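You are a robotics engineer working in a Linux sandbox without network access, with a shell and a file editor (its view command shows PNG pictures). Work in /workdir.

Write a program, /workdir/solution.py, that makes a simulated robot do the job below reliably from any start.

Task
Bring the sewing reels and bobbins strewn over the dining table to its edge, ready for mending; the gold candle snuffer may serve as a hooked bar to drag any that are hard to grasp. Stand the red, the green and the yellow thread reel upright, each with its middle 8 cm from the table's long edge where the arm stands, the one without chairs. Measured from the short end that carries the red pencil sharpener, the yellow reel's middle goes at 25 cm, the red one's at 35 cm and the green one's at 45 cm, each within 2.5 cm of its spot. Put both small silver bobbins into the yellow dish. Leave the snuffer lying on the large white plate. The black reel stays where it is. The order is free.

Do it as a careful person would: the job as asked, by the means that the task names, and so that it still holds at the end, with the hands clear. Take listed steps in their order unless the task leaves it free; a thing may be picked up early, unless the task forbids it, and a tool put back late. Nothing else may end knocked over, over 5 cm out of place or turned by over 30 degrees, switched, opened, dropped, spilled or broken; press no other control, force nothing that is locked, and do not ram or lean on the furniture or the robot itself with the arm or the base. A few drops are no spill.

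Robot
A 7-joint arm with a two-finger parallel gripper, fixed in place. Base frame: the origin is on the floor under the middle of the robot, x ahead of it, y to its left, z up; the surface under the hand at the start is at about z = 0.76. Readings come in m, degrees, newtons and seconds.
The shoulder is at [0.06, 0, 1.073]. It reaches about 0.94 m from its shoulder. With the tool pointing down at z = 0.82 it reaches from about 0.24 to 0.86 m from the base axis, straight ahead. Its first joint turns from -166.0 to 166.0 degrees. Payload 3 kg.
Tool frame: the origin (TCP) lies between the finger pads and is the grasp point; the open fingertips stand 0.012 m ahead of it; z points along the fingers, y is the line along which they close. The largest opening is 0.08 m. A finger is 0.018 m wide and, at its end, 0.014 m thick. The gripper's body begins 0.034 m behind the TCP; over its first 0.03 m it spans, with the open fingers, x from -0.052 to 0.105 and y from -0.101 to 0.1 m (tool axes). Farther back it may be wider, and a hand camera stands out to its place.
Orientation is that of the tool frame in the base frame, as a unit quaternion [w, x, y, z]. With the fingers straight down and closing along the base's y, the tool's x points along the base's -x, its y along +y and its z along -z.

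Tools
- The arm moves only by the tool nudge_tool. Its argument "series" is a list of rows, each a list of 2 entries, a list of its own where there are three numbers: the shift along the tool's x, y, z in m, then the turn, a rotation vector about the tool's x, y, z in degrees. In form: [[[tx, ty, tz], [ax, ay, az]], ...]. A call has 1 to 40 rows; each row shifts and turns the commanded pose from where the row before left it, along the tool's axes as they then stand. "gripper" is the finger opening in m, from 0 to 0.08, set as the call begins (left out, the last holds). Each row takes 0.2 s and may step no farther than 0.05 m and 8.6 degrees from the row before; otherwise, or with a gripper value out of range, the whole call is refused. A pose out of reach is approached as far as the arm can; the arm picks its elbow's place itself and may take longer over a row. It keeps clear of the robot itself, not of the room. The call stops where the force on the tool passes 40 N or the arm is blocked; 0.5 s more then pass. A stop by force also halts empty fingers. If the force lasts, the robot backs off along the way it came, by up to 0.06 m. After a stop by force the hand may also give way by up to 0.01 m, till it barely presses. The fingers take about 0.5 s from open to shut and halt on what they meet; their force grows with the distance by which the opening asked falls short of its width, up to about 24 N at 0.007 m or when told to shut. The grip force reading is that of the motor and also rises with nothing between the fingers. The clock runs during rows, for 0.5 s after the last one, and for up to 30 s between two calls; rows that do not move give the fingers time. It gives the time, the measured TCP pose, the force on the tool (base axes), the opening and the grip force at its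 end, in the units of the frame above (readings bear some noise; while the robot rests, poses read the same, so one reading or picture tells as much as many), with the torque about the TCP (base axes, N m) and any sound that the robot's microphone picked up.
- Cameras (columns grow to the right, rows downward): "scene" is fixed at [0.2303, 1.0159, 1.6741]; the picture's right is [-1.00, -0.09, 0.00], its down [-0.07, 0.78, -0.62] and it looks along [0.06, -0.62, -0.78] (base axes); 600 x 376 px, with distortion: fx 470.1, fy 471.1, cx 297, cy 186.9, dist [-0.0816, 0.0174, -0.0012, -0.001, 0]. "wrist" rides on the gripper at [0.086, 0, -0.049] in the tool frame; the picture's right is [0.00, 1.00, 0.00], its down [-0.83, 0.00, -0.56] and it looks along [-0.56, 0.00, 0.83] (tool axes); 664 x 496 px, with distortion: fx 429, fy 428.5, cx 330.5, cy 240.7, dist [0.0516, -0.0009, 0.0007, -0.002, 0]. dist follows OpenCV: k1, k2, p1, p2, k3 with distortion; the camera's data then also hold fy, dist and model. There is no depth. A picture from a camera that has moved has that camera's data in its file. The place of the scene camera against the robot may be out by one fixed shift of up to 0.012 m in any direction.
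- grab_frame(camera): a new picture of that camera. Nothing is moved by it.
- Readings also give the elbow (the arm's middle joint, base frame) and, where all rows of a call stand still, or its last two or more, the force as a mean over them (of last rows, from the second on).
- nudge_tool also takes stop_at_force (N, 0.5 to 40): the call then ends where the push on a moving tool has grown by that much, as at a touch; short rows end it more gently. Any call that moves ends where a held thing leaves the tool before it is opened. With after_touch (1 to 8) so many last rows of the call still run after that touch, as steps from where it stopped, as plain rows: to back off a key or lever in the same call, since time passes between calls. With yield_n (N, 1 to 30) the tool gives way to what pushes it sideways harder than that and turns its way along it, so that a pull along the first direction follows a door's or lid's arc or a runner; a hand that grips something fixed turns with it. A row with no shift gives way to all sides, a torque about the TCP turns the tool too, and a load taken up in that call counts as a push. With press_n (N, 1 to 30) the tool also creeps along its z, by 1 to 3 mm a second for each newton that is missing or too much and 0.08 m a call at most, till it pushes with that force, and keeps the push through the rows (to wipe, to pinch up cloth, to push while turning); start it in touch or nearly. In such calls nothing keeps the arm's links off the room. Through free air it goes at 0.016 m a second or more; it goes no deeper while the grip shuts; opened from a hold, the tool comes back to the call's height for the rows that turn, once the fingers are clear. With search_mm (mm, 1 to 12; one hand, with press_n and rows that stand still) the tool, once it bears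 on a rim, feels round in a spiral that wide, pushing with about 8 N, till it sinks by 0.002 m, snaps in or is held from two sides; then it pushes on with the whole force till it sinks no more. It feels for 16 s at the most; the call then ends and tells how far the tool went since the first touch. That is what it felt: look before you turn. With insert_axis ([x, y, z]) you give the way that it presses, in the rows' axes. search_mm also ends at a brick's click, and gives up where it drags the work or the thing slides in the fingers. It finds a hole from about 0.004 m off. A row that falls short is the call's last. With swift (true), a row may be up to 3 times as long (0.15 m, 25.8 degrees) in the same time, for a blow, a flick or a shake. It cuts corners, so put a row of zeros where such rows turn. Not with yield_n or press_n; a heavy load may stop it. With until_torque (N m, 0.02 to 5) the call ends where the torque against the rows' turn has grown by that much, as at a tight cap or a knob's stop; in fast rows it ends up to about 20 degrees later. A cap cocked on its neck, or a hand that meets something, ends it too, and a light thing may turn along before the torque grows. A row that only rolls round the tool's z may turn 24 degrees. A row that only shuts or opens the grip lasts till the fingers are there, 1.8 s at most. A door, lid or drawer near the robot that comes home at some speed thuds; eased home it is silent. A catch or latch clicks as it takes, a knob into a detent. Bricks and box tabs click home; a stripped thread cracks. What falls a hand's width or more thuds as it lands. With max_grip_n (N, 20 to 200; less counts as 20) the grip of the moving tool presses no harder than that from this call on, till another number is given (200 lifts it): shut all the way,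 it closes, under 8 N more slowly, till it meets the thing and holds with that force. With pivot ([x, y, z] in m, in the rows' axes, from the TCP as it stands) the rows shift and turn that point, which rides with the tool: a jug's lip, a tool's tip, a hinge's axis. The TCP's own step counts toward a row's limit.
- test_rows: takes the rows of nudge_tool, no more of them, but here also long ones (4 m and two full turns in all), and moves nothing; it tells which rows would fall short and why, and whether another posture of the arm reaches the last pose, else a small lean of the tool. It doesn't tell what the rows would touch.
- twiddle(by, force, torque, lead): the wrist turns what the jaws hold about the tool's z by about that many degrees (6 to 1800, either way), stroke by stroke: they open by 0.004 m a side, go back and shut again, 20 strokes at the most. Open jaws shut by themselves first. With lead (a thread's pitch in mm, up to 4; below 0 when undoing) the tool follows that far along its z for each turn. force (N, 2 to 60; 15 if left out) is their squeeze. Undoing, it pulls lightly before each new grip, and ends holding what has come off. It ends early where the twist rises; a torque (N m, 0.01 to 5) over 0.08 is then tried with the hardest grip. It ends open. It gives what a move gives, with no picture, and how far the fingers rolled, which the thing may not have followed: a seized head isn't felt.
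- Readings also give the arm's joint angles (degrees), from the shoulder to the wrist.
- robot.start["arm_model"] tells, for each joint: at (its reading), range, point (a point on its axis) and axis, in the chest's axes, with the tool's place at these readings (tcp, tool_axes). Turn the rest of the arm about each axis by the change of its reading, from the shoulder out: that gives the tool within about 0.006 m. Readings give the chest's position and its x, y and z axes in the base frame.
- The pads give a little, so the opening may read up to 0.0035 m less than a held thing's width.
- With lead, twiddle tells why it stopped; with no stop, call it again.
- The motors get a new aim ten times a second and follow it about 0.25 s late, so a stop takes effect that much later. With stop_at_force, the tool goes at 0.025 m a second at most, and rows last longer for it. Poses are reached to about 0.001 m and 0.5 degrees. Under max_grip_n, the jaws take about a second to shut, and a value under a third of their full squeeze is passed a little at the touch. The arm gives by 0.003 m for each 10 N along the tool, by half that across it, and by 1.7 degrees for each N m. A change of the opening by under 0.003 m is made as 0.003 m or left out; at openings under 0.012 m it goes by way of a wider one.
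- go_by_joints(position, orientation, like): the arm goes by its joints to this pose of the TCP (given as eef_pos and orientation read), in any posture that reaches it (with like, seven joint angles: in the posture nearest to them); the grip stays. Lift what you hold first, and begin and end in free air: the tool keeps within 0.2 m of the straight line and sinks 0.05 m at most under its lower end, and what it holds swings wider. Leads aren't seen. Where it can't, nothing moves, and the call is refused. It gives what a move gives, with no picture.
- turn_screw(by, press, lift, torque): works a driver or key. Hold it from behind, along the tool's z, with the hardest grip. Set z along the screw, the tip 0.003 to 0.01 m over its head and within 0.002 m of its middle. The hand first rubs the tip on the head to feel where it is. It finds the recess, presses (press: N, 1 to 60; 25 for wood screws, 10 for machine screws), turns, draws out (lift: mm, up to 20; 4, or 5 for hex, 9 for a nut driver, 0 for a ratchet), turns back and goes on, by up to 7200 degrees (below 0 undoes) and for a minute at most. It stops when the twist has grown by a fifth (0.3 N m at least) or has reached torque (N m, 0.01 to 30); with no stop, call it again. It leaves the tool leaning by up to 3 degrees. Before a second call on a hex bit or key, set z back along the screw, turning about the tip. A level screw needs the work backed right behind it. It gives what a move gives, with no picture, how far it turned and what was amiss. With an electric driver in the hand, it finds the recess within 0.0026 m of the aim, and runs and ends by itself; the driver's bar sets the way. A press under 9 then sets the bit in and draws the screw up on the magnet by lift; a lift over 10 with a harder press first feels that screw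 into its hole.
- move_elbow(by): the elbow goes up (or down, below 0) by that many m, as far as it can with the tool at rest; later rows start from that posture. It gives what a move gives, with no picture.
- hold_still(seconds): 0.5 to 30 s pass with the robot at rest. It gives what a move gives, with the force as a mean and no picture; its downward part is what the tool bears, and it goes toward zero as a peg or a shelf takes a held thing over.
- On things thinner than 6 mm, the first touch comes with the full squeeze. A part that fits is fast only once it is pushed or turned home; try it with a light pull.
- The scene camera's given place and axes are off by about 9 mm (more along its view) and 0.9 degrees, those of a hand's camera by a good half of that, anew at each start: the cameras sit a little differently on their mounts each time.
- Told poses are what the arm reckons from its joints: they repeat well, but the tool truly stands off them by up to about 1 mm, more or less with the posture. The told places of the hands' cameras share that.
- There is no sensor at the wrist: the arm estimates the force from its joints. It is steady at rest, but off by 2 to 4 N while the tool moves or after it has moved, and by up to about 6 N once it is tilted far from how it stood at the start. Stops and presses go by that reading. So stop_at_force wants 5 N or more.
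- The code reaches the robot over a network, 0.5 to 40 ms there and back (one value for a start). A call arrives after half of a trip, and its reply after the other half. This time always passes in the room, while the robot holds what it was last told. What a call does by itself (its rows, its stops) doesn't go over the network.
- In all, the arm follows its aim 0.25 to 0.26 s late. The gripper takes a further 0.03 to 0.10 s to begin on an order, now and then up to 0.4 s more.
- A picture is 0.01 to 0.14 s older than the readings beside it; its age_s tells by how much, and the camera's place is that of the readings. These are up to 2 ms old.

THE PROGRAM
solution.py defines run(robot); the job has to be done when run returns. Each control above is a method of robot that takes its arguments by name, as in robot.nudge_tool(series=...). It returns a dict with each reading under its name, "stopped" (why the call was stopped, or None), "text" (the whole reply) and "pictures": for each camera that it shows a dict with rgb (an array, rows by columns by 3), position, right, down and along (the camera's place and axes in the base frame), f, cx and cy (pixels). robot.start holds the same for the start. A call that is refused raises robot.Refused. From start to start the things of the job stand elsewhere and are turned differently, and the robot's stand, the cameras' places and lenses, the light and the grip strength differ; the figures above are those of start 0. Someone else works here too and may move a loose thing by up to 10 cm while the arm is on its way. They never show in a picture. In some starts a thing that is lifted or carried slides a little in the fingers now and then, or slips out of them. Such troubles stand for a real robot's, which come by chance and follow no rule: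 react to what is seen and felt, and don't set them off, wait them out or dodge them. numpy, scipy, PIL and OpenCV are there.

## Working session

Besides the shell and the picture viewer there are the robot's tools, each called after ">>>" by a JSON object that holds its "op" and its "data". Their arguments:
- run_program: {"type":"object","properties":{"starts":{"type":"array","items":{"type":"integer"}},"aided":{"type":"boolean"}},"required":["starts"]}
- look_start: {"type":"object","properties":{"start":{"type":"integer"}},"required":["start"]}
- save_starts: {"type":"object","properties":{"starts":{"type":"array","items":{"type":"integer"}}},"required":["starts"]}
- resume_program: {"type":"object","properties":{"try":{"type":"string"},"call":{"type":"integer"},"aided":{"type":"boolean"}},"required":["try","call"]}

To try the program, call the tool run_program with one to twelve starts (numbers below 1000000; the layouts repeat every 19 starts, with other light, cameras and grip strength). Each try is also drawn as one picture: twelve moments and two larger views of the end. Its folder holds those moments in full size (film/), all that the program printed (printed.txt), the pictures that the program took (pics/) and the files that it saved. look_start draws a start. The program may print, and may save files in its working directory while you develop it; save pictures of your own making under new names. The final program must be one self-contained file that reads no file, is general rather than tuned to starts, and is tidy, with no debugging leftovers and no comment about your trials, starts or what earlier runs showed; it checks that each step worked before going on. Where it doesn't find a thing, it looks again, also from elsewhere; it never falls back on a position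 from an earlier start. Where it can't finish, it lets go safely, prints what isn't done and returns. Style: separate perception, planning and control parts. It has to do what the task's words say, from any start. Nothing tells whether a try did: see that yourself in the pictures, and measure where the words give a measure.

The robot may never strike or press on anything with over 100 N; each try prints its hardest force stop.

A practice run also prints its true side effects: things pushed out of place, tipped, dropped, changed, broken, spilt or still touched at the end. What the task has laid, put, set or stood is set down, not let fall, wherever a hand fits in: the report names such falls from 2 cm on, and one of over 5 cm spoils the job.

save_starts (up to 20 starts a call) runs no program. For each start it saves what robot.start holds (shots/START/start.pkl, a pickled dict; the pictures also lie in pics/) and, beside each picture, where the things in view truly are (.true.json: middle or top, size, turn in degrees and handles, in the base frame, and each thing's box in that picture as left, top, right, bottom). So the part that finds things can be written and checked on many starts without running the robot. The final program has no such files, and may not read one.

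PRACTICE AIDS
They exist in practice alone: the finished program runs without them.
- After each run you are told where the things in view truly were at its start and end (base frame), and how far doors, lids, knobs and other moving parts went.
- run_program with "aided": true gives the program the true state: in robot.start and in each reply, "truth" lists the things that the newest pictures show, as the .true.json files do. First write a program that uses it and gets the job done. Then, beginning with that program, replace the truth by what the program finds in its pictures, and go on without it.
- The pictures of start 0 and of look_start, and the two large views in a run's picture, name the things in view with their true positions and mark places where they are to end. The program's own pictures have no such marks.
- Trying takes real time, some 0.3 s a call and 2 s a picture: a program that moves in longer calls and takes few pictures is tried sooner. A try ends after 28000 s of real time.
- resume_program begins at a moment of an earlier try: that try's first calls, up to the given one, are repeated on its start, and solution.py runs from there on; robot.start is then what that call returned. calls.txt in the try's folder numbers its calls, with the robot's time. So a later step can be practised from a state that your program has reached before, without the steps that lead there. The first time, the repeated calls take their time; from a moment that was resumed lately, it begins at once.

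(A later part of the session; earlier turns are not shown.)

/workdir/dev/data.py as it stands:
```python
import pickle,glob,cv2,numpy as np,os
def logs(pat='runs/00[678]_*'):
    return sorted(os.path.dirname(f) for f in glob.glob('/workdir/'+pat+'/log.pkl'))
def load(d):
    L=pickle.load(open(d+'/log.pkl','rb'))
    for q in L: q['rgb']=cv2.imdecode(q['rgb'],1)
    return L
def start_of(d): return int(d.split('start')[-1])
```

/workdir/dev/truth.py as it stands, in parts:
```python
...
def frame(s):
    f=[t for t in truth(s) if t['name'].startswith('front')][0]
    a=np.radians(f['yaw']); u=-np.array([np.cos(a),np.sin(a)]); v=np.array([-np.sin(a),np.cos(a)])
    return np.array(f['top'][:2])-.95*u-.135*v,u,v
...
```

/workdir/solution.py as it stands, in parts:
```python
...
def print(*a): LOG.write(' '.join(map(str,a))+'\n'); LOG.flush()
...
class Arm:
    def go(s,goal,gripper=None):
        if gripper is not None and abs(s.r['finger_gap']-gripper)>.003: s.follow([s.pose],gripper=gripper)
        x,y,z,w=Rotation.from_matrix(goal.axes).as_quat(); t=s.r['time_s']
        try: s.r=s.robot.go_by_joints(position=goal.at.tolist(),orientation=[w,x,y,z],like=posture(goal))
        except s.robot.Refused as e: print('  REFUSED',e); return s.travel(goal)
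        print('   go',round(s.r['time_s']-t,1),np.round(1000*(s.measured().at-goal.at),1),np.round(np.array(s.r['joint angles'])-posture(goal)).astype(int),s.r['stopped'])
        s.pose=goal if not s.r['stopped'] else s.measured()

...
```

```bash
cd /workdir; cat > src/a_head.py <<'E'
"""Lay out the sewing things at the edge of the dining table.

Perception finds the table and the things in the hand camera's pictures, planning chooses
views, grasps and ways, control moves the arm, and the job ties these together.
Lengths are in m, angles in degrees, places in the base frame.
"""
import math
from dataclasses import dataclass, field, replace
from itertools import product

import cv2
import numpy as np
from scipy.optimize import least_squares
from scipy.spatial.transform import Rotation

# The job: each reel's distance from the sharpener's end and from the long edge.
SPOTS = {"yellow": 0.25, "red": 0.35, "green": 0.45}
SPOT_INSET = 0.08
SPOT_TOLERANCE = 0.015

# The things. Heights count from the table top.
TABLE_Z = 0.76
DISH_RADIUS, DISH_HEIGHT, DISH_FLOOR = 0.0392, 0.036, 0.004
PLATE_RADIUS, PLATE_HEIGHT = 0.099, 0.02
HANDLE_RADIUS, ROD_RADIUS, BELL_RADIUS = 0.0075, 0.00175, 0.014
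# The snuffer's stations count from its middle towards the bell.
HANDLE_END, ROD_START, ROD_BEND, ROD_END, BELL_AT = -0.109, -0.029, 0.047, 0.081, 0.090
ROD_RISE = ([ROD_START, ROD_BEND, ROD_END], [0.0003, 0.002, 0.0145])


@dataclass(frozen=True)
class Spool:
    """The shape of a reel or a bobbin: two flanges and a barrel."""
    radius: float
    length: float
    barrel: float
    flange: float


REEL = Spool(0.013, 0.040, 0.0115, 0.003)
BOBBIN = Spool(0.0105, 0.012, 0.004, 0.001)

# The hand, in tool axes.
FINGER_TIP, FINGER_WIDTH, FINGER_THICKNESS, BODY_FRONT = 0.0125, 0.018, 0.014, -0.034
MAX_GAP = 0.08
CAMERA_AT, CAMERA_ALONG = np.array([0.086, 0.0, -0.049]), np.array([-0.562, 0.0, 0.827])

UP = np.array([0.0, 0.0, 1.0])


def heading(angle):
    """The level unit vector that points this many degrees from the base's x."""
    angle = np.radians(angle)
    return np.stack([np.cos(angle), np.sin(angle), np.zeros_like(angle)], axis=-1)


def bearing(vector):
    return math.degrees(math.atan2(vector[1], vector[0]))


def wrap(angle, lowest=-180.0):
    return (angle - lowest) % 360.0 + lowest


def unit(vector):
    return vector / np.maximum(np.linalg.norm(vector, axis=-1, keepdims=True), 1e-9)


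def apart(a, b):
    """The distance between two places as seen from above."""
    return math.hypot(a[0] - b[0], a[1] - b[1])


def at_height(place, height):
    return np.array([place[0], place[1], TABLE_Z + height])


def square_grid(reach, step):
    ticks = np.arange(-math.ceil(reach / step), math.ceil(reach / step) + 1) * step
    return np.stack(np.meshgrid(ticks, ticks), axis=-1).reshape(-1, 2)


E
cat > src/b_perception.py <<'E'
# ======================================================================================
# Perception
# ======================================================================================

# Ranges of log brightness, greenness and warmth, in pictures balanced on the table's wood.
COLOURS = {
    "red": ((-1.3, 1.2), (-1.1, -0.27), (0.36, 1.45)),
    "green": ((-1.3, 1.2), (0.3, 1.3), (-0.3, 0.4)),
    "yellow": ((-0.8, 1.2), (0.27, 0.95), (0.52, 1.5)),
    "tan": ((-0.15, 1.0), (0.06, 0.3), (0.4, 1.0)),
    "silver": ((-0.35, 2.0), (-0.13, 0.17), (-0.3, 0.42)),
    "white": ((0.5, 2.0), (-0.13, 0.17), (-0.3, 0.38)),
    "gold": ((-1.0, 2.0), (0.35, 1.35), (0.95, 2.6)),
    "dish": ((-1.5, 2.0), (0.62, 3.0), (1.05, 4.0)),
    "sharpener": ((-1.0, 1.0), (-2.0, -0.55), (0.7, 2.4)),
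    "wood": ((-0.5, 0.6), (-0.11, 0.1), (0.42, 1.15)),
    "brown": ((-1.6, 0.8), (-0.2, 0.2), (0.4, 1.4)),
    "floor": ((-0.6, 2.5), (-0.17, 0.2), (-0.4, 0.33)),
}


def likeness(features, colour):
    """How well features fit a colour, from 0 to 1; NaN where nothing is seen."""
    low, high = np.array(COLOURS[colour], np.float32).T
    inside = np.minimum(features - low, high - features) / np.float32([0.2, 0.06, 0.1])
    return np.clip(np.minimum(np.minimum(inside[..., 0], inside[..., 1]), inside[..., 2]) + 0.5, 0, 1)


def share(values, axis=-1):
    """The mean, with unseen samples counting as zero."""
    return np.nan_to_num(values).mean(axis=axis)


def disc(diameter):
    size = 2 * int(diameter / 2) + 1
    return cv2.getStructuringElement(cv2.MORPH_ELLIPSE, (size, size))


def outward_normals(curve):
    """Unit normals of a convex curve of pixels, pointing away from its middle."""
    normals = unit(np.gradient(curve, axis=0)[:, ::-1] * [1, -1])
    return normals if np.sum(normals * (curve - curve.mean(axis=0))) > 0 else -normals


class View:
    """A picture with its camera. `mount` is the camera's shift and turn off its told place."""

    def __init__(self, picture, mount=None, gap=None):
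        self.mount = np.zeros(6) if mount is None else mount
        self.told_origin = np.array(picture["position"], float)
        self.told_axes = np.array([picture["right"], picture["down"], picture["along"]], float).T
        self.focal = np.array([picture["f"], picture.get("fy", picture["f"])], float)
        self.principal = np.array([picture["cx"], picture["cy"]], float)
        self.distortion = np.array(picture.get("dist", np.zeros(5)), float)
        hidden = self.finger_mask(picture["rgb"].shape[:2], gap)
        self.features = self.balanced_features(picture["rgb"], hidden)

    def finger_mask(self, shape, gap):
        """The pixels that the fingers may cover at this opening."""
        mask = np.zeros(shape, np.uint8)
        if gap is None:
            return mask > 0
        axes = np.array([[0.0, 1.0, 0.0], np.cross(CAMERA_ALONG, [0.0, 1.0, 0.0]), CAMERA_ALONG])
        for side in (-1, 1):
            for low, high in (((FINGER_TIP, 0.0), (-0.006, 0.003)), ((-0.006, 0.003), (-0.02, 0.02))):
                corners = np.array([(x * FINGER_WIDTH / 2, side * (gap / 2 + y), z)
                                    for z, flare in (low, high) for x in (-1, 1)
                                    for y in (-0.001, FINGER_THICKNESS + flare)])
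                pixels = self.pixels_of((corners - CAMERA_AT) @ axes.T)
                cv2.fillConvexPoly(mask, cv2.convexHull(pixels.astype(np.int32)), 1)
        return cv2.dilate(mask, np.ones((55, 55), np.uint8)) > 0

    @staticmethod
    def balanced_features(rgb, hidden):
        logs = np.log(cv2.GaussianBlur(np.asarray(rgb, np.float32), (0, 0), 0.8) + 5)
        features = logs @ np.float32([[0.4, -1, 1], [0.45, 2, 0], [0.15, -1, -1]])
        wood = features[(features[..., 2] > 0.5) & (np.abs(features[..., 1]) < 0.22) & ~hidden]
        if len(wood) < 2000:
            wood = np.float32([[np.median(features[..., 0]) - 0.5, 0.0, 0.85]])
        features -= [np.median(wood[:, 0]), np.median(wood[:, 1]), np.percentile(wood[:, 2], 70) - 0.85]
        features[hidden] = np.nan
        return features

    @property
    def origin(self):
        return self.told_origin + self.told_axes @ self.mount[:3]

    @property
    def axes(self):
        return self.told_axes @ cv2.Rodrigues(self.mount[3:])[0]

    def pixels_of(self, local):
        depth = np.where(local[..., 2] > 0.01, local[..., 2], 0.01)
        x, y = np.clip(local[..., 0] / depth, -2, 2), np.clip(local[..., 1] / depth, -2, 2)
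        k1, k2, p1, p2, k3 = self.distortion
        r2 = x * x + y * y
        gain = 1 + r2 * (k1 + r2 * (k2 + r2 * k3))
        bent = np.stack([x * gain + 2 * p1 * x * y + p2 * (r2 + 2 * x * x),
                         y * gain + p1 * (r2 + 2 * y * y) + 2 * p2 * x * y], axis=-1)
        return bent * self.focal + self.principal

    def project(self, points):
        return self.pixels_of((points - self.origin) @ self.axes)

    def on_level(self, pixels, height):
        """Where the rays through these pixels meet the level at this height over the table."""
        pixels = np.asarray(pixels, float)
        matrix = np.array([[self.focal[0], 0, self.principal[0]], [0, self.focal[1], self.principal[1]], [0, 0, 1]])
        flat = cv2.undistortPoints(pixels.reshape(-1, 1, 2), matrix, self.distortion).reshape(-1, 2)
        rays = np.column_stack([flat, np.ones(len(flat))]) @ self.axes.T
        reach = (TABLE_Z + height - self.origin[2]) / np.minimum(rays[:, 2:], -0.02)
        return (self.origin + reach * rays).reshape(*pixels.shape[:-1], 3)

    def scale_at(self, point):
        """Pixels per metre at this place."""
        return self.focal[0] / max((point - self.origin) @ self.axes[:, 2], 0.02)

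    def sample(self, pixels):
        pixels = np.asarray(pixels, np.float32)
        rows = pixels.reshape(-1, pixels.shape[-2] if pixels.ndim > 1 else 1, 2)
        values = cv2.remap(self.features, rows, None, cv2.INTER_LINEAR, borderValue=(math.nan,) * 3)
        return values.reshape(*pixels.shape[:-1], 3)

    def colour_at(self, points, colour):
        return likeness(self.sample(self.project(points)), colour)

    def mask(self, colour):
        return (np.nan_to_num(likeness(self.features, colour)) > 0.5).astype(np.uint8)

    def shows(self, point, radius=0.0):
        ring = point + radius * heading(np.arange(0.0, 360.0, 30.0))
        return bool(np.isfinite(self.sample(self.project(ring))).all())

    def edge_strength(self, pixels, normals, spread):
        """The contrast across an outline at each of its pixels, from 0 to 1."""
        step = self.sample(pixels + spread * normals) - self.sample(pixels - spread * normals)
        return np.tanh(np.sqrt((step * step) @ np.float32([1.0, 1.0, 0.5])) / 0.3)

    def blobs(self, mask, height, smallest, largest):
        """The middles, on the given level, of a mask's patches with an area in this range."""
        _, _, stats, middles = cv2.connectedComponentsWithStats(mask)
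        found = []
        for pixel_count, middle in zip(stats[1:, cv2.CC_STAT_AREA], middles[1:]):
            if pixel_count >= 20:
                place = self.on_level(middle, height)
                if smallest < pixel_count / self.scale_at(place) ** 2 < largest:
                    found.append(place)
        return found


@dataclass(frozen=True)
class Table:
    """A frame on the table top: along the long edge by the arm, and inwards from it."""
    origin: np.ndarray
    along: np.ndarray
    inward: np.ndarray

    def place(self, along, inward):
        return self.origin + along * self.along + inward * self.inward

    def coordinates(self, points):
        return (points - self.origin) @ self.along, (points - self.origin) @ self.inward


def border_points(view):
    """Places where wood borders on floor, each with the level direction into the wood."""
    floor = cv2.morphologyEx(view.mask("floor"), cv2.MORPH_CLOSE, disc(7))
    floor = cv2.morphologyEx(floor, cv2.MORPH_OPEN, disc(15))
    rows, columns = np.nonzero(cv2.dilate(floor, disc(3)) > floor)
    if not len(rows):
        return np.zeros((0, 3)), np.zeros((0, 3))
    soft = cv2.GaussianBlur(floor.astype(np.float32), (0, 0), 4)
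    into = -unit(np.stack([slope[rows, columns] for slope in np.gradient(soft)[::-1]], axis=-1))
    pixels = np.column_stack([columns, rows]).astype(float)
    wooden = share(likeness(view.sample(pixels[:, None] + into[:, None] * [[5], [10], [16], [24]]), "brown"))
    places = view.on_level(pixels, 0.0)
    tangents = unit(view.on_level(pixels + into[:, ::-1] * [1, -1], 0.0) - places)
    normals = np.cross(UP, tangents)
    normals *= np.sign(np.sum(normals * (view.on_level(pixels + into, 0.0) - places), axis=1, keepdims=True))
    keep = (wooden > 0.7) & (np.linalg.norm(places - view.origin, axis=1) < 3 * (view.origin[2] - TABLE_Z))
    return places[keep], normals[keep]


def densest(values, width):
    """Which values lie in the fullest window of this width."""
    if not len(values):
        return np.zeros(0, bool)
    ordered = np.sort(values)
    first = ordered[np.argmax(np.searchsorted(ordered, ordered + width) - np.arange(len(ordered)))]
    return (values >= first) & (values <= first + width)


def find_long_edge(views, stand):
    """The edge that has the arm's stand outside it, as a Table with its origin opposite the stand."""
    places, normals = (np.vstack(part) for part in zip(*map(border_points, views)))
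    best = np.zeros((0, 3))
    for inward in heading(np.arange(0.0, 360.0, 1.0)):
        depth = (places - stand) @ inward
        facing = (normals @ inward > 0.95) & (depth > 0.1) & (depth < 0.8)
        line = places[facing][densest(depth[facing], 0.02)]
        if len(line) > len(best):
            best = line
    if len(best) < 100:
        return None
    dx, dy, x, y = cv2.fitLine(best[:, :2].astype(np.float32), cv2.DIST_HUBER, 0.002, 1e-4, 1e-4).ravel()
    inward, point = np.array([-dy, dx, 0.0], float), at_height((x, y), 0.0)
    depth = (point - stand) @ inward
    inward *= np.sign(depth)
    return Table(at_height(stand + abs(depth) * inward, 0.0), np.cross(UP, inward), inward)


def find_short_end(views, edge, side):
    """The Table that starts at the corner on one side (+1 left, -1 right), if that end is seen."""
    places, normals = (np.vstack(part) for part in zip(*map(border_points, views)))
    along, inward = edge.coordinates(places)
    facing = (normals @ edge.along * side < -0.95) & (inward > 0.01) & (inward < 0.45)
    line = densest(along[facing], 0.02)
    if line.sum() < 80 or np.ptp(np.percentile(inward[facing][line], [5, 95])) < 0.15:
        return None
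    return Table(edge.place(np.median(along[facing][line]), 0.0), -side * edge.along, edge.inward)


def shows_sharpener(view, table):
    """Whether a bulky red thing stands at the short end where this Table starts."""
    red = cv2.morphologyEx(view.mask("sharpener"), cv2.MORPH_OPEN, disc(7))
    places = [table.coordinates(place) for place in view.blobs(red, 0.05, 0.0012, 0.04)]
    return any(-0.08 < along < 0.18 and 0.0 < inward < 1.2 for along, inward in places)


@dataclass(frozen=True)
class Sighting:
    """A thing found in a view. `lying` is the heading of a spool that lies on its side."""
    kind: str
    view: View
    pixel: np.ndarray
    height: float
    score: float
    lying: float = None

    @property
    def place(self):
        return self.view.on_level(self.pixel, self.height)


class SpoolSketch:
    """How a spool in a given pose would look in a view: its outline and sample pixels."""

    def __init__(self, view, shape, place, lying):
        axis = UP if lying is None else heading(lying)
        middle = at_height(place, shape.length / 2 if lying is None else shape.radius)
        sight = unit(view.origin - middle)
        axis = axis * math.copysign(1.0, axis @ sight)
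        facing = axis @ sight
        front = unit(sight - facing * axis)
        across = np.cross(axis, front)

        def arc(station, radius, span, count):
            angles = np.radians(np.linspace(-span, span, count))[:, None]
            return view.project(middle + station * axis + radius * (np.cos(angles) * front + np.sin(angles) * across))

        face = (shape.length - shape.flange) / 2
        self.height = shape.length / 2 + face if lying is None else shape.radius
        self.anchor = view.project(at_height(place, self.height))
        self.scale = view.scale_at(middle)
        curves = [arc(face, shape.radius, 174, 30), arc(-face - shape.flange / 3, shape.radius, 75, 11)]
        normals = [outward_normals(curve) for curve in curves]
        hidden = (shape.radius - shape.barrel) * facing / math.sqrt(1.0001 - facing ** 2)
        stations = np.linspace(-0.8 * face, max(0.75 * face - hidden, -0.7 * face), 5)
        if shape is REEL and facing < 0.95:
            for side in (-1, 1):
                curves.append(view.project(middle + stations[:, None] * axis + side * shape.barrel * across))
                normals.append(np.tile(unit(curves[-1][2] - view.project(middle + stations[2] * axis)), (5, 1)))
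        self.outline, self.normals = np.vstack(curves), np.vstack(normals)
        self.barrel = np.vstack([arc(station, shape.barrel, 45, 3) for station in stations])
        if facing > 0.3:
            self.ends = np.vstack([arc(shape.length / 2, part * shape.radius, 160, 8) for part in (0.3, 0.7)])
        else:
            self.ends = np.vstack([arc(side * face, shape.radius, 50, 6) for side in (-1, 1)])
        rim = cv2.convexHull(self.outline.astype(np.float32))[:, 0]
        self.around = rim + unit(rim - rim.mean(axis=0)) * 0.005 * self.scale

    def match(self, view, kind, shifts, spread):
        """Scores for the edges, the flanges' colour and the rest, for each shift in the picture."""
        shifts = shifts[:, None]
        edges = share(view.edge_strength(self.outline + shifts, self.normals, spread))
        ends = share(likeness(view.sample(self.ends + shifts), "silver" if kind == "bobbin" else "tan"))
        if kind == "bobbin":
            rest = share(likeness(view.sample(self.around + shifts), "brown"))
        else:
            rest = share(likeness(view.sample(self.barrel + shifts), kind))
        return edges, ends, rest


def fit_spool(view, kind, place, lying, reach):
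    """The best fit of a spool within reach of a place, with the weakest of its three scores."""
    shape = BOBBIN if kind == "bobbin" else REEL
    for step, colour_weight in ((0.0015, 0.5), (0.0003, 0.1)):
        sketch = SpoolSketch(view, shape, place, lying)
        shifts = square_grid(reach, step) * sketch.scale
        edges, ends, rest = sketch.match(view, kind, shifts, max(1.3, 0.8 * step * sketch.scale))
        best = np.argmax(edges + colour_weight * (ends + rest))
        pixel = sketch.anchor + shifts[best]
        place, reach = view.on_level(pixel, sketch.height), 0.0015
    score = 0.6 * edges[best] + 0.2 * (ends[best] + rest[best])
    return Sighting(kind, view, pixel, sketch.height, float(score), lying), min(edges[best], ends[best], rest[best])


def spool_at(view, kind, place):
    """The reel of this colour, or the bobbin, that makes the coloured patch seen at a place."""
    best, weakest = fit_spool(view, kind, place, None, 0.012)
    if best.score < 0.9:
        place = view.on_level(view.project(place), 0.012)
        fits = [fit_spool(view, kind, place, angle, 0.009) for angle in np.arange(0.0, 180.0, 20.0)]
        rough = max(fits, key=lambda fit: fit[0].score)[0]
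        if rough.score > max(best.score - 0.05, 0.5):
            fits = [fit_spool(view, kind, rough.place, rough.lying + turn, 0.0015) for turn in range(-10, 11, 2)]
            lying = max(fits, key=lambda fit: fit[0].score)
            if lying[0].score > best.score + 0.04:
                best, weakest = lying
    return best if best.score > 0.7 and weakest > 0.5 else None


def find_spools(view, kind, wanted):
    """All reels of one colour, or all bobbins, at places that `wanted` accepts."""
    if kind == "bobbin":
        warmth = np.clip(np.nan_to_num(view.features[..., 2], nan=0.8) * 200, 0, 255).astype(np.uint8)
        cooler = cv2.medianBlur(warmth, 151).astype(int) - warmth > 40
        mask = cv2.morphologyEx(view.mask("silver") * cooler, cv2.MORPH_CLOSE, disc(3))
        patches = view.blobs(mask, 0.008, 0.00008, 0.0011)
    else:
        patches = view.blobs(cv2.morphologyEx(view.mask(kind), cv2.MORPH_OPEN, disc(3)), 0.018, 0.00007, 0.0013)
    fits = [spool_at(view, kind, place) for place in patches if wanted(place)]
    return [fit for fit in fits if fit]


def find_round(view, kind, wanted):
    """The dish or the plate: a disc of its colour and size, placed by the edge of its rim."""
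    colour, radius, height = {"dish": ("dish", DISH_RADIUS, DISH_HEIGHT),
                              "plate": ("white", PLATE_RADIUS, PLATE_HEIGHT)}[kind]
    ring = heading(np.arange(0.0, 360.0, 6.0))
    rows, columns = np.nonzero(view.mask(colour)[::8, ::8])
    if len(rows) < 12:
        return []
    places = view.on_level(8.0 * np.column_stack([columns, rows]), height)
    places = places[wanted(places)]
    if not len(places):
        return []
    inside = np.nan_to_num(view.colour_at(places[:, None] + 0.85 * radius * ring[::2], colour))
    outside = np.nan_to_num(view.colour_at(places[:, None] + 1.2 * radius * ring[::2], colour), nan=1.0)
    fits = (inside * (1.2 - outside)).mean(axis=1)
    if fits.max() < 0.4:
        return []
    place = places[np.argmax(fits)]
    for reach, step in ((0.016, 0.002), (0.002, 0.0003)):
        rim, scale = view.project(place + radius * ring), view.scale_at(place)
        shifts = square_grid(reach, step) @ np.eye(2, 3)
        spread = max(2.0, 0.001 * scale, step * scale)
        edges = view.edge_strength(view.project(place + shifts[:, None] + radius * ring), outward_normals(rim), spread)
        best = np.argmax(share(edges))
        place = place + shifts[best]
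    score, filled = share(edges[best]), share(view.colour_at(place + 0.85 * radius * ring, colour))
    if score < 0.6 or filled < 0.6:
        return []
    return [Sighting(kind, view, view.project(place), height, float(score))]


def dish_contents(view, dish):
    """How many bobbins a view from above shows in the dish, and their mean offset from its middle."""
    offsets = square_grid(0.028, 0.001) @ np.eye(2, 3)
    offsets = offsets[np.linalg.norm(offsets, axis=1) < 0.028]
    features = view.sample(view.project(at_height(dish, DISH_FLOOR + BOBBIN.length) + offsets))
    metal = (features[:, 1] < 0.45) & (features[:, 2] < 0.85)
    tops = metal.sum() * 1e-6 / (math.pi * BOBBIN.radius ** 2)
    count = int(tops > 0.3) + int(tops > 1.4)
    return count, offsets[metal].mean(axis=0) if count else np.zeros(3)


E
cat > dev/build.sh <<'E'
#!/bin/bash
# build.sh [extra]: joins src/*.py into solution.py, with an optional development tail
cd /workdir; cat src/*.py > dev/sol.py; cat src/*.py "$@" > solution.py
E
chmod +x dev/build.sh; cat src/*.py > dev/sol.py
cat > dev/t_detect.py <<'E'
import sys,time; sys.path.insert(0,'/workdir/dev')
from data import *; from truth import frame; from sol import *
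np.set_printoptions(suppress=True,precision=3,linewidth=200)
from multiprocessing import Pool
cv2.setNumThreads(1)
def one(d):
    L=load(d); c0,u,v=frame(start_of(d)); T=Table(np.array([*c0,.76]),np.array([*u,0]),np.array([*v,0])); out=[]
    for i,q in enumerate(L):
        if q['tag'].split()[0] in('held','down','at'): continue
        t0=time.time(); V=View(q,None,q['gap'])
        def wanted(p):
            a,b=T.coordinates(p); return (a>0)&(b>0)&(b<.9)&(np.linalg.norm(p-V.origin,axis=-1)<.65)
        S=[s for k in('red','green','yellow','bobbin') for s in find_spools(V,k,wanted)]+[s for k in('dish','plate') for s in find_round(V,k,wanted)]
        dt=time.time()-t0; used=set()
        for t in q['truth']:
            nm={'reel of thread':'reel','bobbin':'bobbin','sweet dish':'dish','side plate':'plate'}.get(t['name'])
            if not nm: continue
            c=np.array(t['centre'])
            if nm=='reel' and T.coordinates(c)[0]<.1 or c[2]>.79 or (nm=='bobbin' and c[2]>.768): continue
            m=[j for j,s in enumerate(S) if (s.kind if s.kind not in SPOTS else 'reel')==nm and apart(s.place,c)<.022]
            used|=set(m); e=V.origin-c; ang=np.degrees(np.arctan2(np.hypot(*e[:2]),e[2]))
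            if m: out.append(('hit' if S[m[0]].lying is None else 'lying',nm,d[-10:],i,q['tag'],round(S[m[0]].score,2),round(ang),V.project(c).round()))
            elif V.shows(c,{'dish':.045,'plate':.1}.get(nm,.025)) and wanted(c): out.append(('miss' if nm!='reel' or ang>20 else 'steep',nm,d[-10:],i,q['tag'],round(np.linalg.norm(e),2),round(ang),V.project(c).round()))
        out+=[('false',s.kind,d[-10:],i,q['tag'],round(s.score,2),s.lying,s.pixel.round(),np.array(T.coordinates(s.place))) for j,s in enumerate(S) if j not in used]
        out.append(('time',dt))
    return out
if __name__=='__main__':
    R=sum(Pool(2).map(one,logs(*sys.argv[1:])),[]); pickle.dump(R,open('/tmp/det.pkl','wb'))
    from collections import Counter
    print(sorted(Counter(r[:2] for r in R if r[0]!='time').items()),np.percentile([r[1] for r in R if r[0]=='time'],[50,95,100]))
    for k in('reel','bobbin','dish','plate'): print(k,np.percentile([r[5] for r in R if r[:2]==('hit',k)],[0,1,5,50]))
    for w in('false','lying','miss'):
        X=[r for r in R if r[0]==w]
        for r in X[::max(1,len(X)//14)]: print(*r)
E
time python3 dev/t_detect.py
```

```text
[(('false', 'bobbin'), 153), (('false', 'dish'), 4), (('false', 'green'), 1), (('false', 'red'), 2), (('false', 'yellow'), 4), (('hit', 'bobbin'), 213), (('hit', 'dish'), 164), (('hit', 'plate'), 48), (('hit', 'reel'), 432), (('lying', 'reel'), 1), (('miss', 'bobbin'), 6), (('miss', 'dish'), 3), (('miss', 'plate'), 6), (('miss', 'reel'), 81), (('steep', 'reel'), 8)] [0.538 1.36  3.391]
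reel [0.7  0.71 0.72 0.82]
bobbin [0.7  0.72 0.75 0.93]
dish [0.61 0.63 0.66 0.99]
plate [0.6   0.623 0.704 0.975]
false bobbin 06_start16 2 survey 0.71 156.0 [402. 408.] [0.647 0.463]
false bobbin 007_start0 2 survey 0.76 152.0 [325. 421.] [0.633 0.456]
false bobbin 07_start13 47 snuffer view 0.72 112.0 [412. 476.] [0.474 0.743]
false bobbin 07_start35 51 placed snuffer 0.74 46.0 [414.  26.] [0.883 0.005]
false bobbin 007_start9 43 snuffer view 0.74 None [319. 285.] [0.51  0.544]
false bobbin 08_start10 6 survey 0.8 70.0 [508. 295.] [0.205 0.733]
false bobbin 08_start11 47 snuffer view 0.7 154.0 [467. 238.] [0.641 0.458]
false bobbin 08_start12 29 hover reel 0.71 120.0 [369. 467.] [0.661 0.431]
false bobbin 08_start14 36 hover reel 0.73 122.0 [367. 422.] [0.593 0.436]
false bobbin 08_start17 51 snuffer view 0.71 48.0 [206. 283.] [0.504 0.537]
false bobbin 008_start2 51 placed snuffer 0.82 6.0 [429.  23.] [ 0.938 -0.002]
false bobbin 008_start3 51 placed snuffer 0.72 44.0 [436.  31.] [1.063 0.002]
false bobbin 008_start4 49 over plate 0.76 0.0 [280. 255.] [1.199 0.15 ]
false bobbin 008_start6 51 placed snuffer 0.72 42.0 [632. 180.] [ 1.076 -0.002]
false bobbin 008_start8 2 survey 0.77 158.0 [353. 418.] [0.64  0.463]
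lying reel 008_start4 9 survey 0.84 60 [268. 451.]
miss reel 06_start16 2 survey 0.37 22 [259. 132.]
miss bobbin 006_start5 17 near bobbin 0.13 41 [335. 291.]
miss reel 007_start0 23 near reel 0.13 41 [335. 295.]
miss reel 07_start35 0 first 0.4 22 [476. 188.]
miss reel 07_start35 22 hover reel 0.19 27 [335. 186.]
miss reel 007_start9 8 survey 0.33 22 [497.  49.]
miss reel 008_start1 26 near reel 0.13 41 [335. 294.]
miss reel 08_start11 33 near reel 0.13 41 [333. 293.]
miss reel 08_start12 37 near reel 0.13 41 [334. 294.]
miss reel 08_start14 23 near reel 0.13 41 [333. 296.]
miss reel 08_start14 37 near reel 0.13 42 [333. 295.]
miss reel 008_start2 22 hover reel 0.19 27 [335. 190.]
miss plate 008_start4 1 survey 0.42 33 [402. 227.]
miss reel 008_start4 37 near reel 0.13 41 [334. 297.]
miss plate 008_start7 1 survey 0.39 27 [273. 176.]
miss reel 008_start7 30 near reel 0.13 41 [334. 293.]
real	3m42.087s
user	6m38.908s
sys	0m14.712s
```

```bash
cd /workdir && ls -la . dev src runs | head -100
```

```text
.:
total 56
drwxr-xr-x  8 agent agent  4096 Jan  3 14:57 .
drwxr-xr-x 22 root  root   4096 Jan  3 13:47 ..
drwxr-xr-x  2 agent agent  4096 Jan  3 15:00 dev
drwxr-xr-x  2 agent agent  4096 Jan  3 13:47 pics
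drwxr-xr-x 24 agent agent  4096 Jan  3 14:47 runs
drwxr-xr-x 21 agent agent  4096 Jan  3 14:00 shots
-rw-r--r--  1 agent agent 16556 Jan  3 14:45 solution.py
drwxr-xr-x  2 agent agent  4096 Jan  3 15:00 src
drwxr-xr-x  3 agent agent  4096 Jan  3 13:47 start0

dev:
total 16184
drwxr-xr-x 2 agent agent    4096 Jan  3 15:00 .
drwxr-xr-x 8 agent agent    4096 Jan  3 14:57 ..
-rw-r--r-- 1 agent agent   16556 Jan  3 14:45 aided.py
-rwxr-xr-x 1 agent agent     171 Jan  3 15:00 build.sh
-rw-r--r-- 1 agent agent     337 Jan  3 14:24 cam.py
-rw-r--r-- 1 agent agent     324 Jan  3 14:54 data.py
-rw-r--r-- 1 agent agent    2418 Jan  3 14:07 explib.py
-rw-r--r-- 1 agent agent 1890439 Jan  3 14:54 m.png
-rw-r--r-- 1 agent agent    1054 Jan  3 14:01 mont.py
-rw-r--r-- 1 agent agent 3222743 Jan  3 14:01 scene_0.png
-rw-r--r-- 1 agent agent  353654 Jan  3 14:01 scene_18.png
-rw-r--r-- 1 agent agent 3179660 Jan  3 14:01 scene_9.png
-rw-r--r-- 1 agent agent   21371 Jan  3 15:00 sol.py
-rw-r--r-- 1 agent agent    3369 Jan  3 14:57 stats.py
-rw-r--r-- 1 agent agent    2449 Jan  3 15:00 t_detect.py
-rw-r--r-- 1 agent agent    1449 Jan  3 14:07 truth.py
-rw-r--r-- 1 agent agent 2311586 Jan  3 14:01 wrist_0.png
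-rw-r--r-- 1 agent agent 2518047 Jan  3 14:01 wrist_12.png
-rw-r--r-- 1 agent agent  416976 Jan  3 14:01 wrist_18.png
-rw-r--r-- 1 agent agent 2579467 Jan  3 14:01 wrist_6.png

runs:
total 96
drwxr-xr-x 24 agent agent 4096 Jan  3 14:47 .
drwxr-xr-x  8 agent agent 4096 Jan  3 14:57 ..
drwxr-xr-x  3 agent agent 4096 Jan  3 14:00 002_start1
drwxr-xr-x  4 agent agent 4096 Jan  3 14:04 003_start0
drwxr-xr-x  4 agent agent 4096 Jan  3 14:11 004_start0
drwxr-xr-x  4 agent agent 4096 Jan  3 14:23 005_start0
drwxr-xr-x  4 agent agent 4096 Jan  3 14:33 006_start16
drwxr-xr-x  4 agent agent 4096 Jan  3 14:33 006_start5
drwxr-xr-x  4 agent agent 4096 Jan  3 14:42 007_start0
drwxr-xr-x  4 agent agent 4096 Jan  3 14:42 007_start13
drwxr-xr-x  4 agent agent 4096 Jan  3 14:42 007_start35
drwxr-xr-x  4 agent agent 4096 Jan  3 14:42 007_start9
drwxr-xr-x  4 agent agent 4096 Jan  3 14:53 008_start1
drwxr-xr-x  4 agent agent 4096 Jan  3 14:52 008_start10
drwxr-xr-x  4 agent agent 4096 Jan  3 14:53 008_start11
drwxr-xr-x  4 agent agent 4096 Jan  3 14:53 008_start12
drwxr-xr-x  4 agent agent 4096 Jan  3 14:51 008_start14
drwxr-xr-x  4 agent agent 4096 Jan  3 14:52 008_start17
drwxr-xr-x  4 agent agent 4096 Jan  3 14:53 008_start2
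drwxr-xr-x  4 agent agent 4096 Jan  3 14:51 008_start3
drwxr-xr-x  4 agent agent 4096 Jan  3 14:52 008_start4
drwxr-xr-x  4 agent agent 4096 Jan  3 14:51 008_start6
drwxr-xr-x  4 agent agent 4096 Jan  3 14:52 008_start7
drwxr-xr-x  4 agent agent 4096 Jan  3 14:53 008_start8

src:
total 32
drwxr-xr-x 2 agent agent  4096 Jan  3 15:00 .
drwxr-xr-x 8 agent agent  4096 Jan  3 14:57 ..
-rw-r--r-- 1 agent agent  2544 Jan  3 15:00 a_head.py
-rw-r--r-- 1 agent agent 18827 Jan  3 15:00 b_perception.py
```

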